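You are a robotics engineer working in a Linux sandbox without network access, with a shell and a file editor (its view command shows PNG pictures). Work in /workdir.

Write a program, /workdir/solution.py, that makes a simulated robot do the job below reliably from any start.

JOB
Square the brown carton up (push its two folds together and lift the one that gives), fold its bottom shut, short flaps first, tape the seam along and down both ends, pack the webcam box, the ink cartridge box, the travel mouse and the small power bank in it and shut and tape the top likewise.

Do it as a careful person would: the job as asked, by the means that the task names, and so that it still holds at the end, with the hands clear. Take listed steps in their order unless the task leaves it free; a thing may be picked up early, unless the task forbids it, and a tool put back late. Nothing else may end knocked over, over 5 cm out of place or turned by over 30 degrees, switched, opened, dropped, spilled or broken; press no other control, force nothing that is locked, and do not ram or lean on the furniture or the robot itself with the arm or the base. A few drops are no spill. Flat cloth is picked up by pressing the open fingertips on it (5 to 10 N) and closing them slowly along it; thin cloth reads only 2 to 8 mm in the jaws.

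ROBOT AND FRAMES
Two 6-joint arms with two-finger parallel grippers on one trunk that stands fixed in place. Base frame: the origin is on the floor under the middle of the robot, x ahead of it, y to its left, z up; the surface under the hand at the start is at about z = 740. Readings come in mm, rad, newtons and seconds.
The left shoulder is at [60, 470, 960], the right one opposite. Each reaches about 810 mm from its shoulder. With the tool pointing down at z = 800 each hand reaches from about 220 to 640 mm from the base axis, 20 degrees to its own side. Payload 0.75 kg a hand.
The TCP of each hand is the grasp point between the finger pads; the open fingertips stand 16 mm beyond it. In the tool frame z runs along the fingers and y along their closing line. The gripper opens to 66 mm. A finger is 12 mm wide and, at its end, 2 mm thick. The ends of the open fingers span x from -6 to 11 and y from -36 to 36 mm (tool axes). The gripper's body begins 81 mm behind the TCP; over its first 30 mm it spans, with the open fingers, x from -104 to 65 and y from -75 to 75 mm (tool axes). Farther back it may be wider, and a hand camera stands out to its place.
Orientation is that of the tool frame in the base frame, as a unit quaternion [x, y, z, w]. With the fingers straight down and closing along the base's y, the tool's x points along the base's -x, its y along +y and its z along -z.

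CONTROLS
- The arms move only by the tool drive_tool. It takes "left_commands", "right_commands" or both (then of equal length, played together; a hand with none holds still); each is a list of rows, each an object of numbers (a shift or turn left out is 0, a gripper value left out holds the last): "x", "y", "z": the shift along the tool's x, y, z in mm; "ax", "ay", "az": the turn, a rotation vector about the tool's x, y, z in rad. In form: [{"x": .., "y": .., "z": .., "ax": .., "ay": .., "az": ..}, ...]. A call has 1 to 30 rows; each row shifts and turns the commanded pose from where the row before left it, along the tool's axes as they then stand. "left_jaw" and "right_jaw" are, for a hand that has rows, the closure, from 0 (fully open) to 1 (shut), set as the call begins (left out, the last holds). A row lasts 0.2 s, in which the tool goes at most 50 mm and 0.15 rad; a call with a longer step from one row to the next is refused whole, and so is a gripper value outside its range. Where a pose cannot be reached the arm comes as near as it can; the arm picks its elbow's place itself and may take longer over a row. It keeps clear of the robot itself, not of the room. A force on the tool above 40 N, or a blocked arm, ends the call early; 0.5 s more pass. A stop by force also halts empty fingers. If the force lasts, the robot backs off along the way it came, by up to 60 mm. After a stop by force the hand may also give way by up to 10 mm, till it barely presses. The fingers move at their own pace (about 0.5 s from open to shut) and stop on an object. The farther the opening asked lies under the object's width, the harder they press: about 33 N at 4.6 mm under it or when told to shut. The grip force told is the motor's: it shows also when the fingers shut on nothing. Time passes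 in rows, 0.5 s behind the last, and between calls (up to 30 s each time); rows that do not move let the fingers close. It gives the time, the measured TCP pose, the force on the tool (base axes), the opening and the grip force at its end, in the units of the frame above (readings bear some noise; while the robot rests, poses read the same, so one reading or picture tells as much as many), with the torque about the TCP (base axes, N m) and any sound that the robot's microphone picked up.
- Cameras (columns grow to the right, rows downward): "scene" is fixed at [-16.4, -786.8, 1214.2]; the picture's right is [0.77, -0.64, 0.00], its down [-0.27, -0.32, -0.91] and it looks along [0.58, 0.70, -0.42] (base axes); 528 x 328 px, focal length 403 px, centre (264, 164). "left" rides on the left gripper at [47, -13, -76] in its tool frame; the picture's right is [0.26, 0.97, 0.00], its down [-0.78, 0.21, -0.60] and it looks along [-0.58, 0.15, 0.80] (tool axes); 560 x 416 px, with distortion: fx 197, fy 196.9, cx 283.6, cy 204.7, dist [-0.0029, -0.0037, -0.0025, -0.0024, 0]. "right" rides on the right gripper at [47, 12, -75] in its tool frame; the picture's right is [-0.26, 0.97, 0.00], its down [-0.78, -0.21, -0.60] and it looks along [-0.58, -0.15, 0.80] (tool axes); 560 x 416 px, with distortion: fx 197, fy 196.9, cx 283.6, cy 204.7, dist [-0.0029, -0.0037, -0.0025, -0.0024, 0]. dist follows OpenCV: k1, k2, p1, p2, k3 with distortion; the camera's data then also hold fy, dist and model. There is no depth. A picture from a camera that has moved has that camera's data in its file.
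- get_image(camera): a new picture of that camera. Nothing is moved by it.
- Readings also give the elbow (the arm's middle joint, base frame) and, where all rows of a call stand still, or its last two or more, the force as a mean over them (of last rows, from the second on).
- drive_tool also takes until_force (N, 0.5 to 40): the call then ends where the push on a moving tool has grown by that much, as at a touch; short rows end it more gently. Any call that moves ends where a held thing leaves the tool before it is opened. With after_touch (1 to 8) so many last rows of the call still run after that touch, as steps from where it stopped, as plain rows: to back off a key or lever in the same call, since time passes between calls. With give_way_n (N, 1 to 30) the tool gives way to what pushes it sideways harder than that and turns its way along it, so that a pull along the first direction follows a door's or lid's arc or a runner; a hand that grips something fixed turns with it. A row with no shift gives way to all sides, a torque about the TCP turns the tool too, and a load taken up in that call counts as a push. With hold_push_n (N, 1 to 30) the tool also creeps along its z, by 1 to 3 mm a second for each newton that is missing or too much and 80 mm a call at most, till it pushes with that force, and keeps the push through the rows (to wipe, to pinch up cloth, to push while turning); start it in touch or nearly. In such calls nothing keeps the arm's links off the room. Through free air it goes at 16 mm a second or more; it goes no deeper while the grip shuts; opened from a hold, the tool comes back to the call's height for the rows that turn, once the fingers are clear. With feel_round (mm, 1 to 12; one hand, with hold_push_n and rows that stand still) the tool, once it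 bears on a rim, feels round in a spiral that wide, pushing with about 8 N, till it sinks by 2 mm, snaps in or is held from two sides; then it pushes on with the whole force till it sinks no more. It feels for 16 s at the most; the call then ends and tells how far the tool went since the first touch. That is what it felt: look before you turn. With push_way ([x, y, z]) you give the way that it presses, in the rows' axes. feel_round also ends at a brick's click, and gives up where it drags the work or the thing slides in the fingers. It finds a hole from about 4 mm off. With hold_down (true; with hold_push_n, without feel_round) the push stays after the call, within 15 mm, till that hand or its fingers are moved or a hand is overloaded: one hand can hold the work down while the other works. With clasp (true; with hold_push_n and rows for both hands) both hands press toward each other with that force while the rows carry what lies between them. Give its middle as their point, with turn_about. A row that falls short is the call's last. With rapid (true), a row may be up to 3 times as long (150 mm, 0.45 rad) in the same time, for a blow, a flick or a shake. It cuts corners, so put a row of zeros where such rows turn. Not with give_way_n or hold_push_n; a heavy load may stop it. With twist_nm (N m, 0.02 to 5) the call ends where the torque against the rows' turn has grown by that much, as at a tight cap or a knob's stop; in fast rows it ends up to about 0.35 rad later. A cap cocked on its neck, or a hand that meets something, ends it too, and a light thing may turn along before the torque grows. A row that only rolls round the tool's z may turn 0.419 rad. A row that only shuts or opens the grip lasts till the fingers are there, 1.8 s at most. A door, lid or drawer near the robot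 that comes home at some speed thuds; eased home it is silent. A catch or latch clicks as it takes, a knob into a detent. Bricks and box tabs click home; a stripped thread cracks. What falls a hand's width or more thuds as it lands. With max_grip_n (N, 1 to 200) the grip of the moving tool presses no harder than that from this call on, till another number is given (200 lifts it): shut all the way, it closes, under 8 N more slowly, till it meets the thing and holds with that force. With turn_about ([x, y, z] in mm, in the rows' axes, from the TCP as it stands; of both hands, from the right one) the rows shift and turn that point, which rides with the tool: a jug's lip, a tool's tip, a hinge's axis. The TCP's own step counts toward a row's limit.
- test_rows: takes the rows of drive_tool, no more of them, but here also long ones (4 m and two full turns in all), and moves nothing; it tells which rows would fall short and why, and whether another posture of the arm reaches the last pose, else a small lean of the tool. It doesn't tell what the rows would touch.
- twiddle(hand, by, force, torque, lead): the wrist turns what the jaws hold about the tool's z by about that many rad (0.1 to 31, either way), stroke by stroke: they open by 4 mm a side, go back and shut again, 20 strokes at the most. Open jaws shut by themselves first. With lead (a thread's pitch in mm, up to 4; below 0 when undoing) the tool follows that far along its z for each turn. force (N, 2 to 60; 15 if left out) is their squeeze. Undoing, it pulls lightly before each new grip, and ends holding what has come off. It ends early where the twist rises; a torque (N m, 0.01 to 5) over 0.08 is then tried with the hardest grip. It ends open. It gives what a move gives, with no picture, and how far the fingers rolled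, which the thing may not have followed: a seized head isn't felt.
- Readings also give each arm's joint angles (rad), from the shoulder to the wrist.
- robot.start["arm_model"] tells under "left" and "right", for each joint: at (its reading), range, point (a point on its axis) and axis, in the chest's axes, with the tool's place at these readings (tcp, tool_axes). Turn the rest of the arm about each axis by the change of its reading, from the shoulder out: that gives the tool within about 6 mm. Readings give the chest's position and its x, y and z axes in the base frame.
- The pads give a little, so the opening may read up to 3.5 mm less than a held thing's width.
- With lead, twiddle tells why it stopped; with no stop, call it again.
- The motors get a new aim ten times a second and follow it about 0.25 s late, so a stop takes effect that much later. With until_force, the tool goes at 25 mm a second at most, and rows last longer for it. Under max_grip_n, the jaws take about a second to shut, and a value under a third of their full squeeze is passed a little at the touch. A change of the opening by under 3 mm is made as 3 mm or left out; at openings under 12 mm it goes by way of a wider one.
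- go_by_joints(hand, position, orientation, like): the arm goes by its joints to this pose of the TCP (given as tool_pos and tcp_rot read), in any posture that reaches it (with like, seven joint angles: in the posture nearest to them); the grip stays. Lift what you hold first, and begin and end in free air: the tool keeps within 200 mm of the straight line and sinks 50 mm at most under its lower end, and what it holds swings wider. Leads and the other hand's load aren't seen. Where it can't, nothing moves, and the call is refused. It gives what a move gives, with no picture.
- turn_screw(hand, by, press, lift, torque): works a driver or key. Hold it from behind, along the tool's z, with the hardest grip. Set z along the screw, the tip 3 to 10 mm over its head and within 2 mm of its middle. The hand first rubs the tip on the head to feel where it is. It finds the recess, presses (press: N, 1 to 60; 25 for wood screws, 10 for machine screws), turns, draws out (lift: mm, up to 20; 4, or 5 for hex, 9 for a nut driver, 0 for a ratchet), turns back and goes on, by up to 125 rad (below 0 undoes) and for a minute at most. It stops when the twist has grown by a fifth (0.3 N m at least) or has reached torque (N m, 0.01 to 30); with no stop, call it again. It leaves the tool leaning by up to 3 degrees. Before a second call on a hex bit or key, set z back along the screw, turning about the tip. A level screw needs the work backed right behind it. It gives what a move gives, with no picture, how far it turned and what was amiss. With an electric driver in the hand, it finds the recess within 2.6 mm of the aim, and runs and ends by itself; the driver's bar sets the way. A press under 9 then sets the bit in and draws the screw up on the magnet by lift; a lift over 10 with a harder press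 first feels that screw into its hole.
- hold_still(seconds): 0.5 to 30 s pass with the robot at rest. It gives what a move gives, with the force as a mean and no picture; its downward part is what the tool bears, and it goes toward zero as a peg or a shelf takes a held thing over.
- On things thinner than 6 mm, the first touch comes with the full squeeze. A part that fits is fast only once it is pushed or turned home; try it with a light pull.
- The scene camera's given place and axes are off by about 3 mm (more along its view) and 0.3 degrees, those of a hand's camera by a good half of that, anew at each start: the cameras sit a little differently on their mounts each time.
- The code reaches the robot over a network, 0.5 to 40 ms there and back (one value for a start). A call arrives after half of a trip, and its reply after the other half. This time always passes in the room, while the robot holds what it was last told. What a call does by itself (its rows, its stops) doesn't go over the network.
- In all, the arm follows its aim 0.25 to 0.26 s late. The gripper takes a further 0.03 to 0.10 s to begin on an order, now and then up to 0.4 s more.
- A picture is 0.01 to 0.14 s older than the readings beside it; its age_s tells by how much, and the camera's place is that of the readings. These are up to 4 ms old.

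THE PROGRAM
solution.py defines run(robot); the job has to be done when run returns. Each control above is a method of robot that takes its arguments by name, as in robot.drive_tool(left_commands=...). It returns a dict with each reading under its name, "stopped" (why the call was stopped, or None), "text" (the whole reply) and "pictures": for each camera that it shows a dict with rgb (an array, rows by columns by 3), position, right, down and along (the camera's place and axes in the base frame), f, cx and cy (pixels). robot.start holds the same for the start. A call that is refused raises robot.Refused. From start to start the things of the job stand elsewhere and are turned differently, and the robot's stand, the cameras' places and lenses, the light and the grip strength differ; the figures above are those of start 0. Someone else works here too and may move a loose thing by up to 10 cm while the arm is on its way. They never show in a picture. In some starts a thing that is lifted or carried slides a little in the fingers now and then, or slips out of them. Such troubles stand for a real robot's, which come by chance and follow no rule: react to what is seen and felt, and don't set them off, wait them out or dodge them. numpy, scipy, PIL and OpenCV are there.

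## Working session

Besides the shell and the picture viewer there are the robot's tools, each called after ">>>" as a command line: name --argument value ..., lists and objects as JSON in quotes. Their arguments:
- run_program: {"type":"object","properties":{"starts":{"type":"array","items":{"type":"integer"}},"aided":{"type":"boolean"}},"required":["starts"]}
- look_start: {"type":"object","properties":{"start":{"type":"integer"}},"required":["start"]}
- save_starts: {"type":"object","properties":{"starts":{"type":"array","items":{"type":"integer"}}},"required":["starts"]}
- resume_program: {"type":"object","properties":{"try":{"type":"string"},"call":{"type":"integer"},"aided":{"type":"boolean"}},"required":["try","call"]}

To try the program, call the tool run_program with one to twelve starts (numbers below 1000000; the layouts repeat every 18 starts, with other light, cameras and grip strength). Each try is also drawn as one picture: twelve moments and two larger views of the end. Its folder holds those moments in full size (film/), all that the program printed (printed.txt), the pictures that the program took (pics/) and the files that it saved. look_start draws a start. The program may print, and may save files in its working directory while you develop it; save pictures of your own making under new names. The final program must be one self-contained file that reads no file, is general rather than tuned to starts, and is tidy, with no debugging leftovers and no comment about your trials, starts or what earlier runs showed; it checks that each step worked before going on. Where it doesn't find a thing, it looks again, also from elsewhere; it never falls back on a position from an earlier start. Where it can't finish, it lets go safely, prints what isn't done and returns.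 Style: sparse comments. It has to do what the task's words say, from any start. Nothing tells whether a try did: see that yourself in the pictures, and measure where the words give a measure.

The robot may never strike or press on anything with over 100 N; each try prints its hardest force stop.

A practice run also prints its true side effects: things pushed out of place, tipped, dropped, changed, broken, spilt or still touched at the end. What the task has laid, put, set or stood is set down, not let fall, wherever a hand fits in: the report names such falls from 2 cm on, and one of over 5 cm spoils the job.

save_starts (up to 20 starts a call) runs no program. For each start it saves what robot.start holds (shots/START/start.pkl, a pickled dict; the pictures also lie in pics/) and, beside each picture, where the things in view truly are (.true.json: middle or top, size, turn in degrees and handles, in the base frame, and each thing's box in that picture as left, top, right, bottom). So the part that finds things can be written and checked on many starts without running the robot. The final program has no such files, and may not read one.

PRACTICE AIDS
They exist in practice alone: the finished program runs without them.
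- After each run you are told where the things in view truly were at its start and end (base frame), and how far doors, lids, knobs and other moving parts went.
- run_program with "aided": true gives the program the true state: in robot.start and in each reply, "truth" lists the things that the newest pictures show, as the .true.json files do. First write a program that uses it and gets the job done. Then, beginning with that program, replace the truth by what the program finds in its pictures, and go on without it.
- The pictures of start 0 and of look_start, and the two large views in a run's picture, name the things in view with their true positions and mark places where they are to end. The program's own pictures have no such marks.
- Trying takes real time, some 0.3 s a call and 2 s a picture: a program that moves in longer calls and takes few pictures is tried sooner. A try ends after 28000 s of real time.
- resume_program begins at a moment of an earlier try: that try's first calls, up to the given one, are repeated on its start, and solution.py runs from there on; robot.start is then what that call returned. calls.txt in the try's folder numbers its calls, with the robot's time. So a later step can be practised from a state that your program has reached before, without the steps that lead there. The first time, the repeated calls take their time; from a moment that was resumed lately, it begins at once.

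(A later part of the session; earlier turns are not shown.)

```bash
cd /workdir; cat src/p3_views.py src/p4_shapes.py
```

```text
# ---------------------------------------------------------------- pictures

class View:
    """A picture without distortion, with its camera's calibrated pose."""

    def __init__(self, body, camera, picture):
        self.camera = camera
        self.focal = vec(picture['f'], picture.get('fy', picture['f']))
        self.centre = vec(picture['cx'], picture['cy']) - 0.5
        lens = np.r_[np.c_[np.diag(self.focal), self.centre], [EZ]]
        self.rgb = cv2.undistort(np.maximum(picture['rgb'], 1), lens, vec(*picture.get('dist', [0] * 5)))
        self.given = vec(*picture['position']), frame(vec(*picture['along']), vec(*picture['down']))
        self.joints = {hand: body.joints(hand) for hand in HANDS}
        self.openings = {hand: body.opening(hand) for hand in HANDS}
        self.gain = body.gains[camera]
        self.place(body)
        self.clear = self.unhidden(body)
        self.blurred = {}

    def place(self, body):
        pose, mount = self.given, body.scene_mount
        if self.camera in HANDS:
            arm = body.arms[self.camera]
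            pose, mount = arm.carry(pose, self.joints[self.camera], arm.offsets), arm.mount
        self.position, self.axes = pose[0] + pose[1] @ mount[:3], pose[1] @ rot(mount[3:])

    def project(self, points):
        local = (points - self.position) @ self.axes
        depth = local[..., 2:]
        return np.where(depth > 5, self.centre + self.focal * local[..., :2] / np.maximum(depth, 5), -1e4)

    def rays(self, pixels):
        flat = (pixels - self.centre) / self.focal
        return unit(np.c_[flat, np.ones(len(flat))] @ self.axes.T)

    def outline(self, points):
        """The outline of a convex lump, cut off in front of the camera."""
        depth = (points - self.position) @ self.axes[:, 2] - 10
        cuts = [a + (b - a) * da / (da - db) for (a, da), (b, db) in combinations(zip(points, depth), 2)
                if da * db < 0] if depth.min() < 0 else []
        points = np.array(list(points[depth > 0]) + cuts)
        return cv2.convexHull(self.project(points).round().astype(np.int32)) if len(points) else None

    def unhidden(self, body):
        hidden = (self.rgb.max(axis=2) == 0).astype(np.uint8)
        for hand, arm in body.arms.items():
            _, points, pose = arm.chain(self.joints[hand] + arm.offsets)
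            parts = [placed(part, pose) for part in hand_parts(self.openings[hand])]
            if hand == self.camera:
                parts = parts[:2]
            else:
                link = corners((-32, 32), (-32, 32), (-32, 32))
                parts += [np.r_[points[1] + link, points[2] + link], np.r_[points[2] + link, points[3] + link]]
            for outline in map(self.outline, parts):
                if outline is not None:
                    cv2.fillConvexPoly(hidden, outline, 1)
        hidden[[0, -1]] = hidden[:, [0, -1]] = 1
        return cv2.dilate(hidden, np.ones((7, 7), np.uint8)) == 0

    def read(self, image, points):
        """The values of an image of this view at a table of points."""
        return cv2.remap(image.astype(np.float32, copy=False), self.project(points).astype(np.float32), None,
                         cv2.INTER_LINEAR)

    def shades(self):
        return np.log(cv2.GaussianBlur(self.rgb * self.gain, None, 0.8) + 6).astype(np.float32)

    def edges(self, blur):
        """Thin edges as vectors at twice their normal's angle, spread over some pixels."""
        if not self.blurred:
            channels = self.shades() @ vec((0.3, 0.5, 0.2), (1.5, 0, -1.5), (1, -2, 1)).T
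            dy, dx = np.gradient(channels, axis=(0, 1))
            field = ((dx + 1j * dy) ** 2).sum(axis=2)
            power, across = np.abs(field).astype(np.float32), np.exp(0.5j * np.angle(field))
            grid = np.dstack(np.meshgrid(*map(np.arange, power.shape[::-1])))
            beside = [cv2.remap(power, (grid + side * np.dstack([across.real, across.imag])).astype(np.float32), None,
                                cv2.INTER_LINEAR) for side in (1, -1)]
            field *= self.clear * (power >= np.maximum(*beside)) / (power + 0.022 ** 2)
            self.blurred[0] = np.dstack([field.real, field.imag]).astype(np.float32)
        if blur not in self.blurred:
            self.blurred[blur] = cv2.GaussianBlur(self.blurred[0], None, blur) * np.float32(2.5 * blur)
        return self.blurred[blur]


def matches(views):
    """Pixels of pairs of views that show the same spot."""
    sift, found = cv2.SIFT_create(2500, 4, 0.012), []
    for view in views:
        grey = cv2.resize(cv2.cvtColor(view.rgb, cv2.COLOR_RGB2GRAY), None, fx=2, fy=2, interpolation=cv2.INTER_CUBIC)
        keys, marks = sift.detectAndCompute(grey, cv2.resize(view.clear.astype(np.uint8), None, fx=2, fy=2))
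        if len(keys) > 20:
            pixels = np.array([key.pt for key in keys]) / 2 - 0.375
            found.append((view, pixels, np.sqrt(marks / marks.sum(axis=1, keepdims=True))))
    pairs = []
    for (a, pixels_a, marks_a), (b, pixels_b, marks_b) in combinations(found, 2):
        unlike = 2 - 2 * marks_a @ marks_b.T
        nearest = np.partition(unlike, 1, axis=1)
        good = nearest[:, 0] < 0.55 * nearest[:, 1]
        pa, pb = pixels_a[good], pixels_b[unlike.argmin(axis=1)[good]]
        good = np.abs(parallax_error(a, b, pa, pb)) < 30
        if good.sum() >= 12:
            pa, pb = pa[good], pb[good]
            good = cv2.findEssentialMat((pa - a.centre) / a.focal, (pb - b.centre) / b.focal, np.eye(3), cv2.RANSAC,
                                        0.999, 0.005)[1]
            if good is not None and good.sum() >= 10:
                good = np.flatnonzero(good)
                good = good[::len(good) // 80 + 1]
                pairs.append((a, b, pa[good], pb[good]))
    return pairs


def parallax_error(a, b, pixels_a, pixels_b):
    """By how many pixels the rays of two views miss each other."""
    base, rays_a, rays_b = unit(a.position - b.position), a.rays(pixels_a), b.rays(pixels_b)
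    normal = np.cross(base, rays_a)
    return 200 * (normal * rays_b).sum(axis=1) / np.sqrt((normal ** 2 + np.cross(base, rays_b) ** 2).sum(axis=1) + 1e-4)


def calibrate(body, views):
    """Finds the joint offsets and camera mounts under which all views agree."""
    spread = np.r_[np.tile([1, 0.6, 0.6, 2.5, 1, 2.5, 2, 2, 4, 0.2, 0.2, 0.2], 2), 3, 3, 6, 0.3, 0.3, 0.3]
    pairs = matches(views)
    if sum(len(pair[2]) for pair in pairs) < 200:
        raise Setback('too little is seen twice')

    def errors(x):
        left, right = body.arms.values()
        left.offsets, left.mount, right.offsets, right.mount, body.scene_mount = (x * spread).reshape(5, 6)
        for view in views:
            view.place(body)
        return np.concatenate([parallax_error(*pair) for pair in pairs])

    x = np.zeros(len(spread))
    for scale in np.r_[np.geomspace(8, 0.4, 14), [0.4] * 4]:
        error = errors(x)
        slope = np.array([(errors(x + 0.01 * step) - error) / 0.01 for step in np.eye(len(x))]).T
        weighted = slope.T / (1 + (error / scale) ** 2) / (4 * scale ** 2)
        x -= np.linalg.solve(weighted @ slope + np.eye(len(x)), weighted @ error + x)
    return float(np.median(np.abs(errors(x))))


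# ---------------------------------------------------------------- shapes and their fitting

class Lump:
    """A convex solid."""

    def __init__(self, points):
        hull = ConvexHull(points)
        face, corner = np.nonzero(hull.neighbors > np.arange(len(hull.neighbors))[:, None])
        self.points, self.planes, self.sides = points, hull.equations, (face, hull.neighbors[face, corner])
        self.ends = points[hull.simplices[face[:, None], (corner[:, None] + [1, 2]) % 3]]
        self.sharp = (self.planes[self.sides[0], :3] * self.planes[self.sides[1], :3]).sum(axis=1) < 0.5

    def lines(self, eye):
        facing = self.planes @ np.r_[eye, 1] > 0
        a, b = facing[self.sides[0]], facing[self.sides[1]]
        return self.ends[(a != b) | (a & self.sharp)]

    def hides(self, points, eye):
        height = points @ self.planes[:, :3].T + self.planes[:, 3] + 0.2
        slope = (eye - points) @ self.planes[:, :3].T
        crossing = -height / np.where(np.abs(slope) < 1e-9, 1e-9, slope)
        return np.where(slope < 0, crossing, 0.008).max(axis=1) < np.where(slope < 0, 1, crossing).min(axis=1)


def sheet(*quad):
    quad = vec(*quad)
    half = 0.5 * unit(np.cross(quad[1] - quad[0], quad[3] - quad[0]))
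    return Lump(np.r_[quad + half, quad - half])


def drum(x, y, radius, heights):
    return Lump(vec(*(vec(x, y, z) + radius * toward(angle) for z in heights for angle in range(0, 360, 12))))


def trace(view, lumps, pose, screens=()):
    """Points on the edges that the view would see, and the vectors that its edge field should have there."""
    eye = (view.position - pose[0]) @ pose[1]
    lines = np.concatenate([lump.lines(eye) for lump in lumps])
    pixels = view.project(placed(lines, pose))
    run = (pixels[:, 1] - pixels[:, 0]) @ [1, 1j]
    length = np.where((np.abs(pixels) < 2000).all(axis=(1, 2)), np.abs(run), 0)
    marks, reach = np.arange(0, length.sum(), 2.5), np.cumsum(length)
    line = np.searchsorted(reach, marks, 'right').clip(0, len(lines) - 1)
    share = ((reach[line] - marks) / length[line])[:, None]
    points = share * lines[line, 0] + (1 - share) * lines[line, 1]
    for lump in list(lumps) + list(screens):
        seen = ~lump.hides(points, eye)
        points, line = points[seen], line[seen]
    points = placed(points, pose)
    pixels = view.project(points).round().astype(int)
    kept = np.flatnonzero((pixels >= 0).all(axis=1) & (pixels < view.clear.shape[::-1]).all(axis=1))
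    kept = kept[view.clear[pixels[kept, 1], pixels[kept, 0]]]
    kept = kept[np.unique(pixels[kept] // 3 @ [1, 1000], return_index=True)[1]]
    normal = -(run[line[kept]] / length[line[kept]]) ** 2
    return points[kept], np.c_[normal.real, normal.imag]


def support(views, lumps, pose, moves=np.zeros((1, 6)), grain=2.0, screens=()):
    """How well the edges show after each move (shift and turn), and how many points tell."""
    turns = Rotation.from_rotvec(moves[:, 3:], degrees=True).as_matrix()
    total, count = np.zeros(len(moves)), 0
    for view in views:
        points, normals = trace(view, lumps, pose, screens)
        if len(points) < 5:
            continue
        every = len(points) * len(moves) // 150000 + 1
        blur = np.clip(grain * view.focal[0] / norm(points.mean(axis=0) - view.position), 1.1, 8)
        tried = (points[::every] - pose[0]) @ turns.transpose(0, 2, 1) + (pose[0] + moves[:, None, :3])
        field = view.read(view.edges(1.1 * 1.5 ** np.round(np.log(blur / 1.1) / np.log(1.5))), tried)
        total += len(points) * (field * normals[::every]).sum(axis=2).clip(-0.3, 0.9).mean(axis=1)
        count += len(points)
    return total / (count + 10), count


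def fit(views, lumps, pose, freedom, screens=()):
    """Moves the shape within its freedom (rows of greatest shift and turn) to where its edges show best."""
    size = np.concatenate([lump.points for lump in lumps]).std(axis=0).max()
    reach = np.linalg.norm(freedom * np.repeat([1, np.radians(1.5 * size)], 3), axis=1)
    dice = np.random.default_rng(0)

    def best(pose, grain, span, number):
        shares = np.minimum(1, span / reach)
        count = int(np.clip(np.prod(np.maximum(1, 2.4 * shares * reach / grain)), 250, 25000))
        moves = np.r_[np.zeros((1, len(reach))), dice.uniform(-1, 1, (count, len(reach)))] * shares
        scores = support(views, lumps, pose, moves @ freedom, grain, screens)[0]
        for _ in range(number):
            move = moves[scores.argmax()]
            scores[(np.abs(moves - move) * reach).max(axis=1) < 2.5 * grain] = -1
            move = move @ freedom
            yield pose[0] + move[:3], rot(move[3:]) @ pose[1]

    coarse, found = np.clip(reach.max() / 5, 2.5, 9), []
    for guess in best(pose, coarse, reach.max(), 1 + int(min(reach.max() / 12, 5))):
        for grain, span in ((0.6 * coarse, 1.5 * coarse), (2, coarse), (1, 2.5)):
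            guess = next(best(guess, grain, span, 1))
        found.append((guess, support(views, lumps, guess, screens=screens)[0][0]))
    return max(found, key=lambda result: result[1])


def sliding(shift, turn):
    return np.diag(vec(shift, shift, 0, 0, 0, turn))[[0, 1, 5]]


@dataclass(frozen=True)
class Carton:
    """The tube's axis is z. Flaps are in the order -x, +x, +y, -y; those at +z are the upper ones."""
    pose: tuple
    shear: float = 90
    upper: tuple = (0, 0, 0, 0)
    lower: tuple = (0, 0, 0, 0)

    @classmethod
    def lying(cls, spot, yaw, shear=90, **flaps):
        """On the table with its +y wall, whose middle is at the spot."""
        along = toward(yaw)
        centre = vec(*spot[:2], TABLE + 3.7 + 75 * sin(shear)) + 75 * cos(shear) * along
        return cls((centre, np.c_[along, -EZ, np.cross(EZ, along)]), shear, **flaps)

    @classmethod
    def standing(cls, spot, yaw, taped):
        return cls((vec(*spot[:2], TABLE + (52.4 if taped else 126.5)), rot(EZ, yaw)), lower=(90 * taped,) * 4)

    @property
    def yaw(self):
        return heading(self.pose[1][:, 0])

    @property
    def spot(self):
        return vec(*(self.pose[0] - 75 * cos(self.shear) * self.pose[1][:, 0])[:2], TABLE)

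    def rim(self, x, y, z=0):
        """A point, measured from the middle of the upper rim."""
        return placed(vec(x, y, 50.5 + z), self.pose)

    def on_flap(self, index, angle, out, along=0, off=0):
        """A point that far out on an upper flap at this angle, and off its outer face."""
        inward = (EX, -EX, -EY, EY)[index]
        hinge = -111 * inward + along * EY + 47 * EZ if index < 2 else -76 * inward + along * EX + 50.5 * EZ
        return placed(hinge + out * (cos(angle) * EZ + sin(angle) * inward)
                      + off * (sin(angle) * EZ - cos(angle) * inward), self.pose)

    def sheared(self, shear):
        return self.lying(self.spot, self.yaw, shear, upper=self.upper, lower=self.lower)

    def folded(self, index, angle):
        return replace(self, upper=self.upper[:index] + (angle,) + self.upper[index + 1:])

    def shape(self):
        lean, half = 75 * cos(self.shear), 75 * sin(self.shear) + 2
        posts = vec((-111 + lean, -half, 0), (-111 - lean, half, 0), (111 - lean, half, 0), (111 + lean, -half, 0))
        walls = [(posts[i], posts[(i + 1) % 4], height) for i, height in ((0, 47), (2, 47), (1, 50.5), (3, 50.5))]
        lumps = [sheet(a - height * EZ, b - height * EZ, b + height * EZ, a + height * EZ) for a, b, height in walls]
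        for end, angles in ((EZ, self.upper), (-EZ, self.lower)):
            for (a, b, height), angle in zip(walls, angles):
                along = unit(b - a)
                out = 75.5 * (cos(angle) * end + sin(angle) * np.cross(along, EZ))
                a, b = a + 3 * along + height * end, b - 3 * along + height * end
                lumps.append(sheet(a, b, b + out, a + out))
        return lumps

    def block(self):
        points = np.concatenate([lump.points for lump in self.shape()])
        low, high = points.min(axis=0), points.max(axis=0)
        return (placed((low + high) / 2, self.pose), self.pose[1]), (high - low) / 2

    def evidence(self, views, grain=2.0):
        quality, count = support(views, self.shape(), self.pose, grain=grain)
        return (quality[0] - 0.15) * count

    def fitted(self, views, shift, turn):
        pose, quality = fit(views, self.shape(), self.pose, sliding(shift, turn))
        return replace(self, pose=pose), quality

    def with_flaps_seen(self, views, indices, angles):
        carton = self
        for index in indices:
            carton = max((carton.folded(index, angle) for angle in angles), key=lambda c: c.evidence(views, 4))
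            carton = max((carton.folded(index, carton.upper[index] + change) for change in range(-4, 5, 2)),
                         key=lambda c: c.evidence(views))
        return carton


@dataclass(frozen=True)
class Item:
    """Its pose is that of the middle of its foot; x runs along its length."""
    name: str
    colour: str
    size: tuple
    bite: float
    rounded: bool = False
    pose: tuple = None

    def shape(self):
        length, width, height = self.size
        if not self.rounded:
            return [Lump(corners((-length / 2, length / 2), (-width / 2, width / 2), (0, height)))]
        return [Lump(vec(*(13 * EZ + (cos(rise) * toward(angle) + sin(rise) * EZ)
                           * (length / 2, width / 2, height - 13 if rise > 0 else 13)
                           for rise in (-50, -20, 0, 20, 40, 60, 80) for angle in range(0, 360, 15))))]

    def block(self):
        return moved(self.pose, self.size[2] / 2 * EZ), vec(*self.size) / 2

    def grip(self, pitch, turn):
        """The hand's pose on it, leaning along its length."""
        yaw = heading(self.pose[1][:, 0]) + turn
        return on(self.pose[0] + 0.6 * pitch * toward(yaw) + (self.size[2] - self.bite) * EZ, tool(yaw, pitch))


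ITEMS = (Item('ink cartridge box', 'purple', (90, 36, 48), 19), Item('webcam box', 'green', (85, 52, 50), 21),
         Item('travel mouse', 'red', (94, 55, 33), 26, True), Item('small power bank', 'white', (98, 44, 23), 17))
ROLLER, HUB = vec(236.5, -33, 0), vec(130, 28, 0)
GUN = [Lump(corners((-55, 75), (-9.5, 9.5), (-15, 15))), drum(*HUB[:2], 52, (-24, 24)), drum(*HUB[:2], 36, (-25, 25)),
       drum(*ROLLER[:2], 12, (-26, 26))]


# ---------------------------------------------------------------- finding things

WOOD = vec(165, 128, 83)


def coloured(shades, colour):
    red, green, blue = np.moveaxis(shades, -1, 0)
    return {'green': lambda: (green - red > 0.12) & (green - blue > 0.02),
            'purple': lambda: (blue - green > 0.12) & (red - green > 0.03),
            'red': lambda: (red - green > 0.65) & (green - blue < 0.35),
            'blue': lambda: (blue - red > 0.3) & (green > red),
            'orange': lambda: (red - green > 0.36) & (green - blue > 0.52),
            'white': lambda: (np.abs(red - blue - 0.1) < 0.2) & (np.abs(red - green) < 0.18) & (green > 4.6),
            'wood': lambda: (np.abs(red - blue - 0.65) < 0.22) & (np.abs(red - green - 0.24) < 0.1) & (green > 4.2)}[colour]()


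class Plan:
    """The table from above, as a grid."""

    CELL = 4.0

    def __init__(self, xs=(140, 860), ys=(-900, 640)):
        self.x, self.y = np.arange(*xs, self.CELL), np.arange(*ys, self.CELL)
        self.points = np.stack(np.meshgrid(self.x, self.y, [TABLE], indexing='ij'), axis=-1)[:, :, 0]

    def paint(self, views, image_of, height=0):
        """The mean of what the views show at a height over the table; steep, near views count most."""
        total, weights = 0, 1e-9
        for view in views:
            points = self.points + height * EZ
            rays = view.position - points
            weight = (rays[..., 2] ** 2 * view.focal[0] / (rays ** 2).sum(axis=2) ** 1.5) ** 2
            weight = weight * (view.read(view.clear, points) > 0.99)
            total, weights = total + weight * view.read(image_of(view), points), weights + weight
        return total / (weights + 2e-4)

    def share(self, views, colour, height=0):
        return self.paint(views, lambda view: coloured(view.shades(), colour), height)

    def spots(self, views, colour, height, radius, allowed=True):
        """Middles of patches of a colour, the plainest first."""
        share = self.share(views, colour, height)
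        strength = allowed * (cv2.GaussianBlur(share, None, 0.5 * radius / self.CELL)
                              - cv2.GaussianBlur(share, None, 2.5 * radius / self.CELL))
        for _ in range(3):
            spot, value = self.points.reshape(-1, 3)[strength.argmax()], strength.max()
            if value > 0.06:
                yield spot, value
            strength[np.linalg.norm(self.points - spot, axis=2) < 2.5 * radius] = 0


def balance(body, views):
    """Sets the cameras' gains so that the table has the same colour in all of them."""
    patch = corners(range(330, 560, 10), range(-560, 100, 10), (TABLE,))[None]
    for camera, gain in body.gains.items():
        colours = np.concatenate([view.read(view.rgb, patch)[view.read(view.clear, patch) > 0.99]
                                  for view in views if view.camera == camera] + [WOOD[None]])
        colours = colours[np.abs(np.log((colours[:, 0] + 1) / (colours[:, 2] + 1)) - 0.68) < 0.25]
        gain[:] = WOOD / np.median(colours[colours[:, 0] >= np.median(colours[:, 0])], axis=0)


def sharpest(views, point, number):
    """The views that have the point and its surroundings largest."""
    ring = point + corners((-60, 0, 60), (-60, 0, 60), (0,))[None]
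    return sorted(views, key=lambda view: -view.read(view.clear, ring).mean() * view.focal[0]
                  * (view.position - point)[2] / norm(view.position - point) ** 2)[:number]


def find_item(views, item, plan, allowed=True):
    """The item where it is seen, or None."""
    shape, found = item.shape(), [(0, None)]
    for spot, strength in plan.spots(views, item.colour, 0.8 * item.size[2], 24, allowed):
        near = sharpest(views, spot, 5)
        poses = [(spot, rot(EZ, yaw)) for yaw in range(0, 180, 15)]
        shifts = np.c_[corners(range(-16, 17, 4), range(-16, 17, 4), (0,)), np.zeros((81, 3))]
        poses.sort(key=lambda pose: -support(near, shape, pose, shifts, 4)[0].max())
        for pose in poses[:2]:
            pose, quality = fit(near, shape, pose, sliding(18, 14))
            found.append((quality * strength ** 0.5 * (quality > 0.25), replace(item, pose=pose)))
    return max(found, key=lambda result: result[0])[1]


def find_flat_carton(views):
    found = []
    for x in (310, 410, 510):
        near = sharpest(views, vec(x, -230, TABLE), 6)
        for yaw in range(-130, -49, 20):
            carton = Carton.lying((x, -170), yaw, 2)
            found.append(Carton(fit(near, carton.shape(), carton.pose, sliding(1, 12) * (60, 230, 0, 0, 0, 1))[0], 2))
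    carton = max(found, key=lambda carton: carton.evidence(views, 3))
    carton, quality = carton.fitted(sharpest(views, carton.pose[0], 8), 8, 3)
    return carton if quality > 0.25 else None


def find_gun(views, plan):
    found = [(None, 0.25)]
    for spot, _ in plan.spots(views, 'blue', 54, 30, plan.points[..., 1] < -200):
        near = sharpest(views, spot, 6)
        poses = [(spot + 29 * EZ - rot(EZ, yaw) @ HUB, rot(EZ, yaw)) for yaw in range(-70, 71, 4)]
        pose = max(poses, key=lambda pose: support(near, GUN, pose, grain=6)[0][0])
        found.append(fit(near, GUN, pose, sliding(15, 6)))
    return max(found, key=lambda result: result[1])[0]


def map_table(views, plan):
    """The wooden top's front edge and left edge, and the cells that show a bare top."""
    wood, white = plan.share(views, 'wood') > 0.5, plan.share(views, 'white') > 0.5
    front = plan.x[np.argmax(wood[:, (plan.y > -700) & (plan.y < 100)].mean(axis=1) > 0.6)]
    deep = (plan.x > front) & (plan.x < front + 450)
    left = plan.y[np.flatnonzero(wood[deep].mean(axis=0) > 0.3)[-1]]
    x, y = plan.points[..., 0], plan.points[..., 1]
    return front, left, (x > front) & ((wood & (y < left)) | (white & (y > left + 15)))
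```

```bash
cd /workdir; sed -n 1,340p src/p5_steps.py
```

```text
# ---------------------------------------------------------------- the steps

SURVEY = ((300, 400, 1120, -45, 45, 0), (330, 470, 1100, 0, 14, 0), (300, 190, 1100, -5, 24, 0),
          (400, 260, 1100, -20, 8, 75), (420, 150, 1050, -40, 20, 0), (420, 200, 1070, -55, 22, -75),
          (480, 380, 1080, -90, 35, 0), (330, 300, 1100, -15, 8, 0), (400, 260, 1020, -35, 48, 0))
CAMERAS = HANDS + ('scene',)
WORK_YAW = -30


class Workplace:
    """Knows where things are and looks for them."""

    def __init__(self, robot):
        self.body = Body(robot)
        self.left, self.right = self.body.arms.values()
        self.plan = Plan()
        self.carton = self.gun = self.station = self.bare = self.wooden = None
        self.items = {}

    def survey(self):
        views = self.body.look('scene')
        for x, y, z, azimuth, lean, roll in SURVEY:
            self.body.travel(left=(vec(x, y, z), tool(azimuth, lean, roll)), left_jaw=0, right_jaw=0,
                             right=(vec(x, -y - 50, z), tool(-azimuth, lean, -roll)))
            views += self.body.look(*HANDS)
        views += self.body.look('scene')
        calibrate(self.body, views)
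        self.take_stock(views)

    def take_stock(self, views):
        balance(self.body, views)
        front, left, self.bare = map_table(views, self.plan)
        self.wooden = (self.plan.points[..., 0] > front) & (self.plan.points[..., 1] < left)
        self.station = vec(max(375, front + 100), -15, TABLE)
        self.items = {item.name: find_item(views, item, self.plan, self.wooden) for item in ITEMS}
        self.carton, self.gun = find_flat_carton(views), find_gun(views, self.plan)
        if any(thing is None for thing in [self.carton, self.gun, *self.items.values()]):
            raise Setback('not all things are found')
        for item in self.items.values():
            self.bare |= self.wooden & (np.linalg.norm(self.plan.points - item.pose[0], axis=2) < 80)

    def travel(self, **ways):
        self.body.obstacles = [self.carton.block()]
        self.body.travel(**ways)

    def watch(self, *hands):
        """Takes hands back to where they see the carton, and gives all cameras' views."""
        self.travel(**{hand: self.body.arms[hand].gaze(self.carton.pose[0], 430, 35) for hand in hands},
                    **{hand + '_jaw': 0 for hand in hands})
        return self.body.look(*CAMERAS)

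    def locate(self, views, *guesses, shift=35, turn=14):
        """Takes the guess at the carton's state that the views bear out best."""
        for widening in (1, 3):
            found = [guess.fitted(views, widening * shift, widening * turn) for guess in guesses or [self.carton]]
            carton, quality = max(found, key=lambda result: result[0].evidence(views))
            if quality > 0.27:
                self.carton = carton
                return carton
        raise Setback('the carton is not as expected')

    def see_shear(self, views, shears):
        for _ in range(2):
            self.locate(views, max((self.carton.sheared(shear) for shear in shears), key=lambda guess: support(
                views, guess.shape(), guess.pose, np.outer(range(-30, 31, 6), np.r_[guess.pose[1][:, 0], 0, 0, 0]),
                5)[0].max()), shift=30, turn=8)
            shears = [shear for shear in self.carton.shear + np.arange(-9, 10, 3) if shear > 1]
        return self.carton.shear

    def see_flaps(self, views, indices, angles=range(-10, 131, 7)):
        self.locate(views)
        self.carton = self.carton.with_flaps_seen(views, indices, angles)
        self.locate(views, shift=6, turn=3)
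        return min(self.carton.upper[index] for index in indices)

    def see_item(self, name, views, reach):
        item = self.items[name]
        near = np.linalg.norm(self.plan.points - item.pose[0], axis=2) < reach
        item = find_item(views, item, self.plan, near)
        if item is not None:
            self.items[name] = item
        return item

    def search_item(self, name):
        """Looks for an item from above, then from other sides and farther afield."""
        spot, views = self.items[name].pose[0], []
        for distance, lean, swing, reach in ((290, 12, 0, 140), (380, 20, -45, 200), (420, 30, 0, 450)):
            poses = [self.left.gaze(spot, distance, lean + more, self.left.radial(spot) + swing)
                     for more in (0, 10, 22, 32)]
            self.travel(left=max(poses, key=lambda pose: min(10, self.left.ease(pose))), left_jaw=0)
            views += self.body.look(*CAMERAS)
            if self.see_item(name, views, reach):
                return self.items[name]
        raise Setback(f'the {name} is not found')


class Handling(Workplace):
    """Moves the things that are to be packed."""

    PACKING_PITCH = 25

    def blocks_but(self, name):
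        return [item.block() for item in self.items.values() if item.name != name]

    def raised(self, pose):
        return moved(pose, 115 * EZ - 25 * toward(self.left.radial(pose[0])))

    def grip_merit(self, item, pose):
        points = placed(HAND_POINTS, pose)
        return min(self.left.ease(pose), self.left.ease(self.raised(pose)),
                   4 * room(points, self.blocks_but(item.name)), 2 * (room(points, [self.carton.block()]) - 5), 40)

    def best_grip(self, item, pitches=(10, 0, 25, 38)):
        return max(((self.grip_merit(item, item.grip(pitch, turn)), item.grip(pitch, turn))
                    for pitch in pitches for turn in (0, 180)), key=lambda option: option[0])

    def is_parked(self, item):
        """Out of the way of the work on the carton, and where it can be taken for packing."""
        outline = placed(corners(*((-size / 2, size / 2) for size in item.size)), item.pose)
        aside = np.abs(outline[:, 0] - self.station[0])
        return ((outline[:, 1] > np.interp(aside, (110, 170), (240, 170))).all()
                and self.best_grip(item, [self.PACKING_PITCH])[0] > 8)

    def parking_for(self, item):
        """A free place for the item, as the turn and shift that take it there with the hand."""
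        bare = cv2.distanceTransform(self.bare.astype(np.uint8), cv2.DIST_L2, 5) * self.plan.CELL
        spots = self.plan.points[::4, ::4][bare[::4, ::4] > item.size[1] / 2 + 4]
        on_white = spots[:, 1] > self.plan.y[self.wooden.any(axis=0)][-1]
        costs = np.linalg.norm(spots - vec(430, 270, TABLE), axis=1) + 150 * on_white * (item.colour == 'white')
        others = [other for other in self.items.values() if other.name != item.name]
        for spot in spots[np.argsort(costs)[:700]]:
            for yaw in (-90, -65, -115, 0):
                parked = replace(item, pose=(spot, rot(EZ, yaw)))
                ends = placed(corners((-1, -0.5, 0, 0.5, 1), (-1, 0, 1), (0,)) * item.size / 2, parked.pose)
                cells = np.round((ends[:, :2] - (self.plan.x[0], self.plan.y[0])) / self.plan.CELL).astype(int)
                if (cells < bare.shape).all() and bare[cells[:, 0], cells[:, 1]].min() > 6 \
                        and room(ends + 10 * EZ, [other.block() for other in others]) > 38 and self.is_parked(parked):
                    yield parked

    def draw_nearer(self, item):
        """Slides an item toward the left arm under a fingertip."""
        way = toward(self.left.radial(item.pose[0]) + 180)
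        top = item.pose[0] + item.size[2] * EZ - 0.25 * item.size[1] * way * (not item.rounded)
        hand = 'left' if self.left.ease(self.left.touching(top)) > -12 else 'right'
        arm, length = self.body.arms[hand], np.clip(norm((top - self.left.shoulder)[:2]) - 560, 40, 110)
        self.travel(**{hand: arm.touching(top + 50 * EZ), hand + '_jaw': 1})
        self.body.go(rest=1, **{hand: arm.touching(top + 15 * EZ)})
        self.body.settle(hand)
        self.body.go(step=10, rest=1, **{hand: [arm.touching(top - 11 * EZ + share * length * way) for share in (0, 0.5, 1)]})
        self.body.lift(70, hand)
        self.items[item.name] = replace(item, pose=moved(item.pose, 0.8 * length * way))
        if hand == 'right':
            self.watch('right')

    def pick(self, name, pitches=(10, 0, 25, 38)):
        """Takes an item up, and gives its pose in the hand."""
        body = self.body
        for _ in range(7):
            item = self.search_item(name)
            merit, grip = self.best_grip(item, pitches)
            if self.left.ease(grip) < 0:
                self.draw_nearer(item)
                continue
            self.travel(left=self.raised(grip))
            for height in (item.bite + 22, 0):
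                body.go(left=moved(grip, height * EZ), step=14, rest=1)
                if height:
                    body.settle('left')
                seen = self.see_item(name, body.look(*CAMERAS), 45)
                if seen is None or norm(seen.pose[0] - item.pose[0]) > 18:
                    break
                turn = wrap(heading(seen.pose[1][:, 0]) - heading(item.pose[1][:, 0]), 180)
                grip = seen.pose[0] + rot(EZ, turn) @ (grip[0] - item.pose[0]), rot(EZ, turn) @ grip[1]
                item = seen
                if height:
                    body.go(left=moved(grip, height * EZ), rest=1)
                    body.settle('left', within=1.5)
            else:
                body.grip('left', 0, 20)
                if abs(body.opening('left') - item.size[1]) < 7:
                    position, rotation = joined(inverse(body.pose('left')), item.pose)
                    body.load['left'] = placed(item.shape()[0].points, (position, rotation))
                    body.go(left=[moved(grip, 55 * EZ), self.raised(grip)], step=22)
                    return position * (1, 0, 1), rotation
                body.grip('left', 66)
            body.go(left=[moved(grip, 55 * EZ), self.raised(grip)], step=22)
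        raise Setback(f'the {name} could not be gripped')

    def check_held(self, name):
        if self.body.opening('left') < self.items[name].size[1] - 12:
            raise Setback(f'the {name} has slipped out')

    def park(self, name):
        body = self.body
        held = self.pick(name)
        for parked in self.parking_for(self.items[name]):
            poses = [joined((parked.pose[0], parked.pose[1] @ rot(EZ, turn)), inverse(held)) for turn in (0, 180)]
            pose = max(poses, key=lambda pose: self.grip_merit(parked, pose))
            if self.grip_merit(parked, pose) > 0:
                break
        else:
            parked, pose = self.items[name], joined(self.items[name].pose, inverse(held))
        self.travel(left=self.raised(pose))
        self.items[name] = parked
        self.check_held(name)
        body.go(left=[moved(pose, 60 * EZ), moved(pose, 25 * EZ)], step=20, rest=1)
        body.settle('left')
        body.go(left=moved(pose, -4 * EZ), step=10, rest=1)
        body.grip('left', 66)
        body.load['left'] = np.zeros((0, 3))
        body.go(left=[moved(pose, 55 * EZ), self.raised(pose)], step=22)

    def clear_table(self):
        self.watch('right')
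        for _ in range(2 * len(self.items)):
            astray = [item for item in self.items.values() if not self.is_parked(item)]
            if not astray:
                return
            item = max(astray, key=lambda item: self.best_grip(item)[0] + item.pose[0][1] / 50)
            self.park(item.name)
            self.search_item(item.name)
        raise Setback('the things are still in the way')

    def stow(self, name, x, tilt, floor):
        """Sets an item down in the carton, across it, with the hand tilted away from the nearer end."""
        body = self.body
        carton = self.locate(self.watch('left'))
        if self.best_grip(self.search_item(name), [self.PACKING_PITCH])[0] < 0:
            self.park(name)
        held = self.pick(name, [self.PACKING_PITCH])
        along, across = carton.pose[1].T[:2]

        def pose(x, y, z, tilt):
            return carton.rim(x, y, z), rot(across, -tilt) @ tool(carton.yaw - 90, self.PACKING_PITCH)

        self.travel(left=pose(0, 150, 190, 10))
        body.go(left=[pose(0, -10, 175, 10), pose(0, -15, 135, 10)], step=25, rest=1)
        self.check_held(name)
        down = pose(x, -30, floor - 98 - (tool(0, self.PACKING_PITCH) @ held[0])[2] + 20 * sin(tilt), tilt)
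        above = moved(down, (carton.rim(0, 0, 40)[2] - down[0][2]) * (EZ - 0.5 * sin(tilt) * along))
        body.go(left=above, step=15, rest=1)
        body.settle('left')
        body.go(left=down, step=10, rest=1)
        self.check_held(name)
        body.grip('left', min(66, self.items[name].size[1] + 8), 20)
        body.load['left'] = np.zeros((0, 3))
        body.go(left=[above, pose(0, -15, 150, 10)], step=20)
        self.items[name] = replace(self.items[name], pose=(carton.rim(x, -22, floor - 98), rot(EZ, carton.yaw + 90)))

    def pack(self):
        ink, webcam, mouse, bank = self.items
        for name, x, tilt, base in ((ink, -16, 0, None), (webcam, 48, 14, None), (mouse, 48, 14, webcam),
                                    (bank, -12, 0, ink)):
            if name not in self.packed:
                self.stow(name, x, tilt, self.items[base].size[2] if base else 0)
                self.packed.add(name)


class Shaping(Workplace):
    """Opens the carton up and turns it about."""

    def drag(self, goal):
        """Slides the flat carton along under the fingertips."""
        for _ in range(5):
            start, turn = self.carton.spot, wrap(-90 - self.carton.yaw)
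            if norm(goal - start) < 20 and abs(turn) < 5:
                return
            spots, shift = {'left': -85, 'right': 95}, goal - start
            if self.left.ease(self.left.touching(start - 85 * toward(self.carton.yaw))) < 0:
                spots, shift, turn = {'right': 0}, shift * max(0.4, 1 - 60 / norm(shift)), 0

            def poses(share, height):
                along = toward(self.carton.yaw + share ** 2 * turn)
                return {hand: self.body.arms[hand].touching(start + share * shift + x * along + height * EZ)
                        for hand, x in spots.items()}

            self.travel(**poses(0, 70), **{hand + '_jaw': 1 for hand in spots})
            self.body.go(step=15, rest=1, **poses(0, -4))
            self.body.go(step=15, rest=1, **{hand: [poses(share, -4)[hand] for share in (0.3, 0.55, 0.8, 1)]
                                             for hand in spots})
            self.body.go(**poses(1, 70))
            self.carton = Carton.lying(start + shift, self.carton.yaw + turn, 2)
            self.locate(self.watch(*HANDS), shift=45, turn=16)
        raise Setback('the flat carton does not slide to its place')

    def stop_finger(self, lean, depth=8):
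        along = toward(self.carton.yaw)
        return on(self.carton.spot - 122 * along - depth * EZ, tool(self.carton.yaw, lean, -90))

    def pop(self, lean):
        """Pushes the folds together, harder each time, and lifts the right one till it gives."""
        body, flat = self.body, self.carton

        def finger(overlap, height):
            return on(flat.spot + (268 - overlap) * toward(flat.yaw) + height * EZ, tool(flat.yaw + 190, lean),
                      BACK_OF_TIP)

        self.travel(left=moved(self.stop_finger(30), 75 * EZ), right=finger(-12, 65), left_jaw=1, right_jaw=1)
        body.settle(*HANDS)
        body.go(left=self.stop_finger(30), right=finger(-12, -4), step=15, rest=1)
        for overlap in (26, 34, 42, 52):
            body.go(right=[finger(overlap - 8, 0), finger(overlap - 3, 18), finger(overlap, 33)], step=8, rest=3)
            views = body.look(*CAMERAS)
            self.carton = max((flat.sheared(shear) for shear in range(2, 40, 3)), key=lambda c: c.evidence(views, 3))
            if self.carton.shear > 7:
                return True
            body.go(right=[finger(-5, 30), finger(-10, -4)], step=15)
        body.lift(70, *HANDS)
        self.carton = flat
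        return False

    def raise_walls(self):
        """Leads the fold up its arc, then bends the walls past square so that they spring back to it."""
        body, yaw = self.body, self.carton.yaw
        along = toward(yaw)

        def finger(angle, push, down=0):
            wall = cos(angle) * along + sin(angle) * EZ
            point = self.carton.spot + 110 * along + 3 * EZ + (150 - down) * wall
            return on(point - push * unit(220 * along + 150 * wall), tool(yaw + 190, 33), FRONT_OF_TIP)

        def presser(angle, height):
            point = self.carton.spot + (30 + 150 * cos(angle)) * along + (6 + 150 * sin(angle) + height) * EZ
            return on(point, tool(yaw, 25, -90))

        for angle, push, lean in ((20, 28, 30), (35, 26, 33), (50, 24, 38), (65, 22, 44), (78, 20, 48), (90, 18, 50)):
            if angle > self.carton.shear:
                body.go(left=self.stop_finger(lean, 6), right=finger(angle, push), step=8, rest=1)
        body.go(right=finger(92, 12, 10), step=8, rest=1)
        aside = self.carton.spot - 180 * along
        body.go(left=[on(aside + 40 * EZ, tool(yaw, 45, -90)), on(aside - 20 * along + 200 * EZ, tool(yaw, 30, -90))])
        if self.see_shear(body.look(*CAMERAS), range(2, 100, 7)) < 60:
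            raise Setback('the walls have not risen')
        body.go(left=[presser(92, 30), presser(94, -26)], step=14, rest=1)
        body.go(right=finger(87, -60, -40), step=15)
        for angle in (105, 120, 138):
            body.go(left=presser(angle, -24 + 0.35 * (angle - 105)), step=10, rest=1)
        body.wait(1.5)
```

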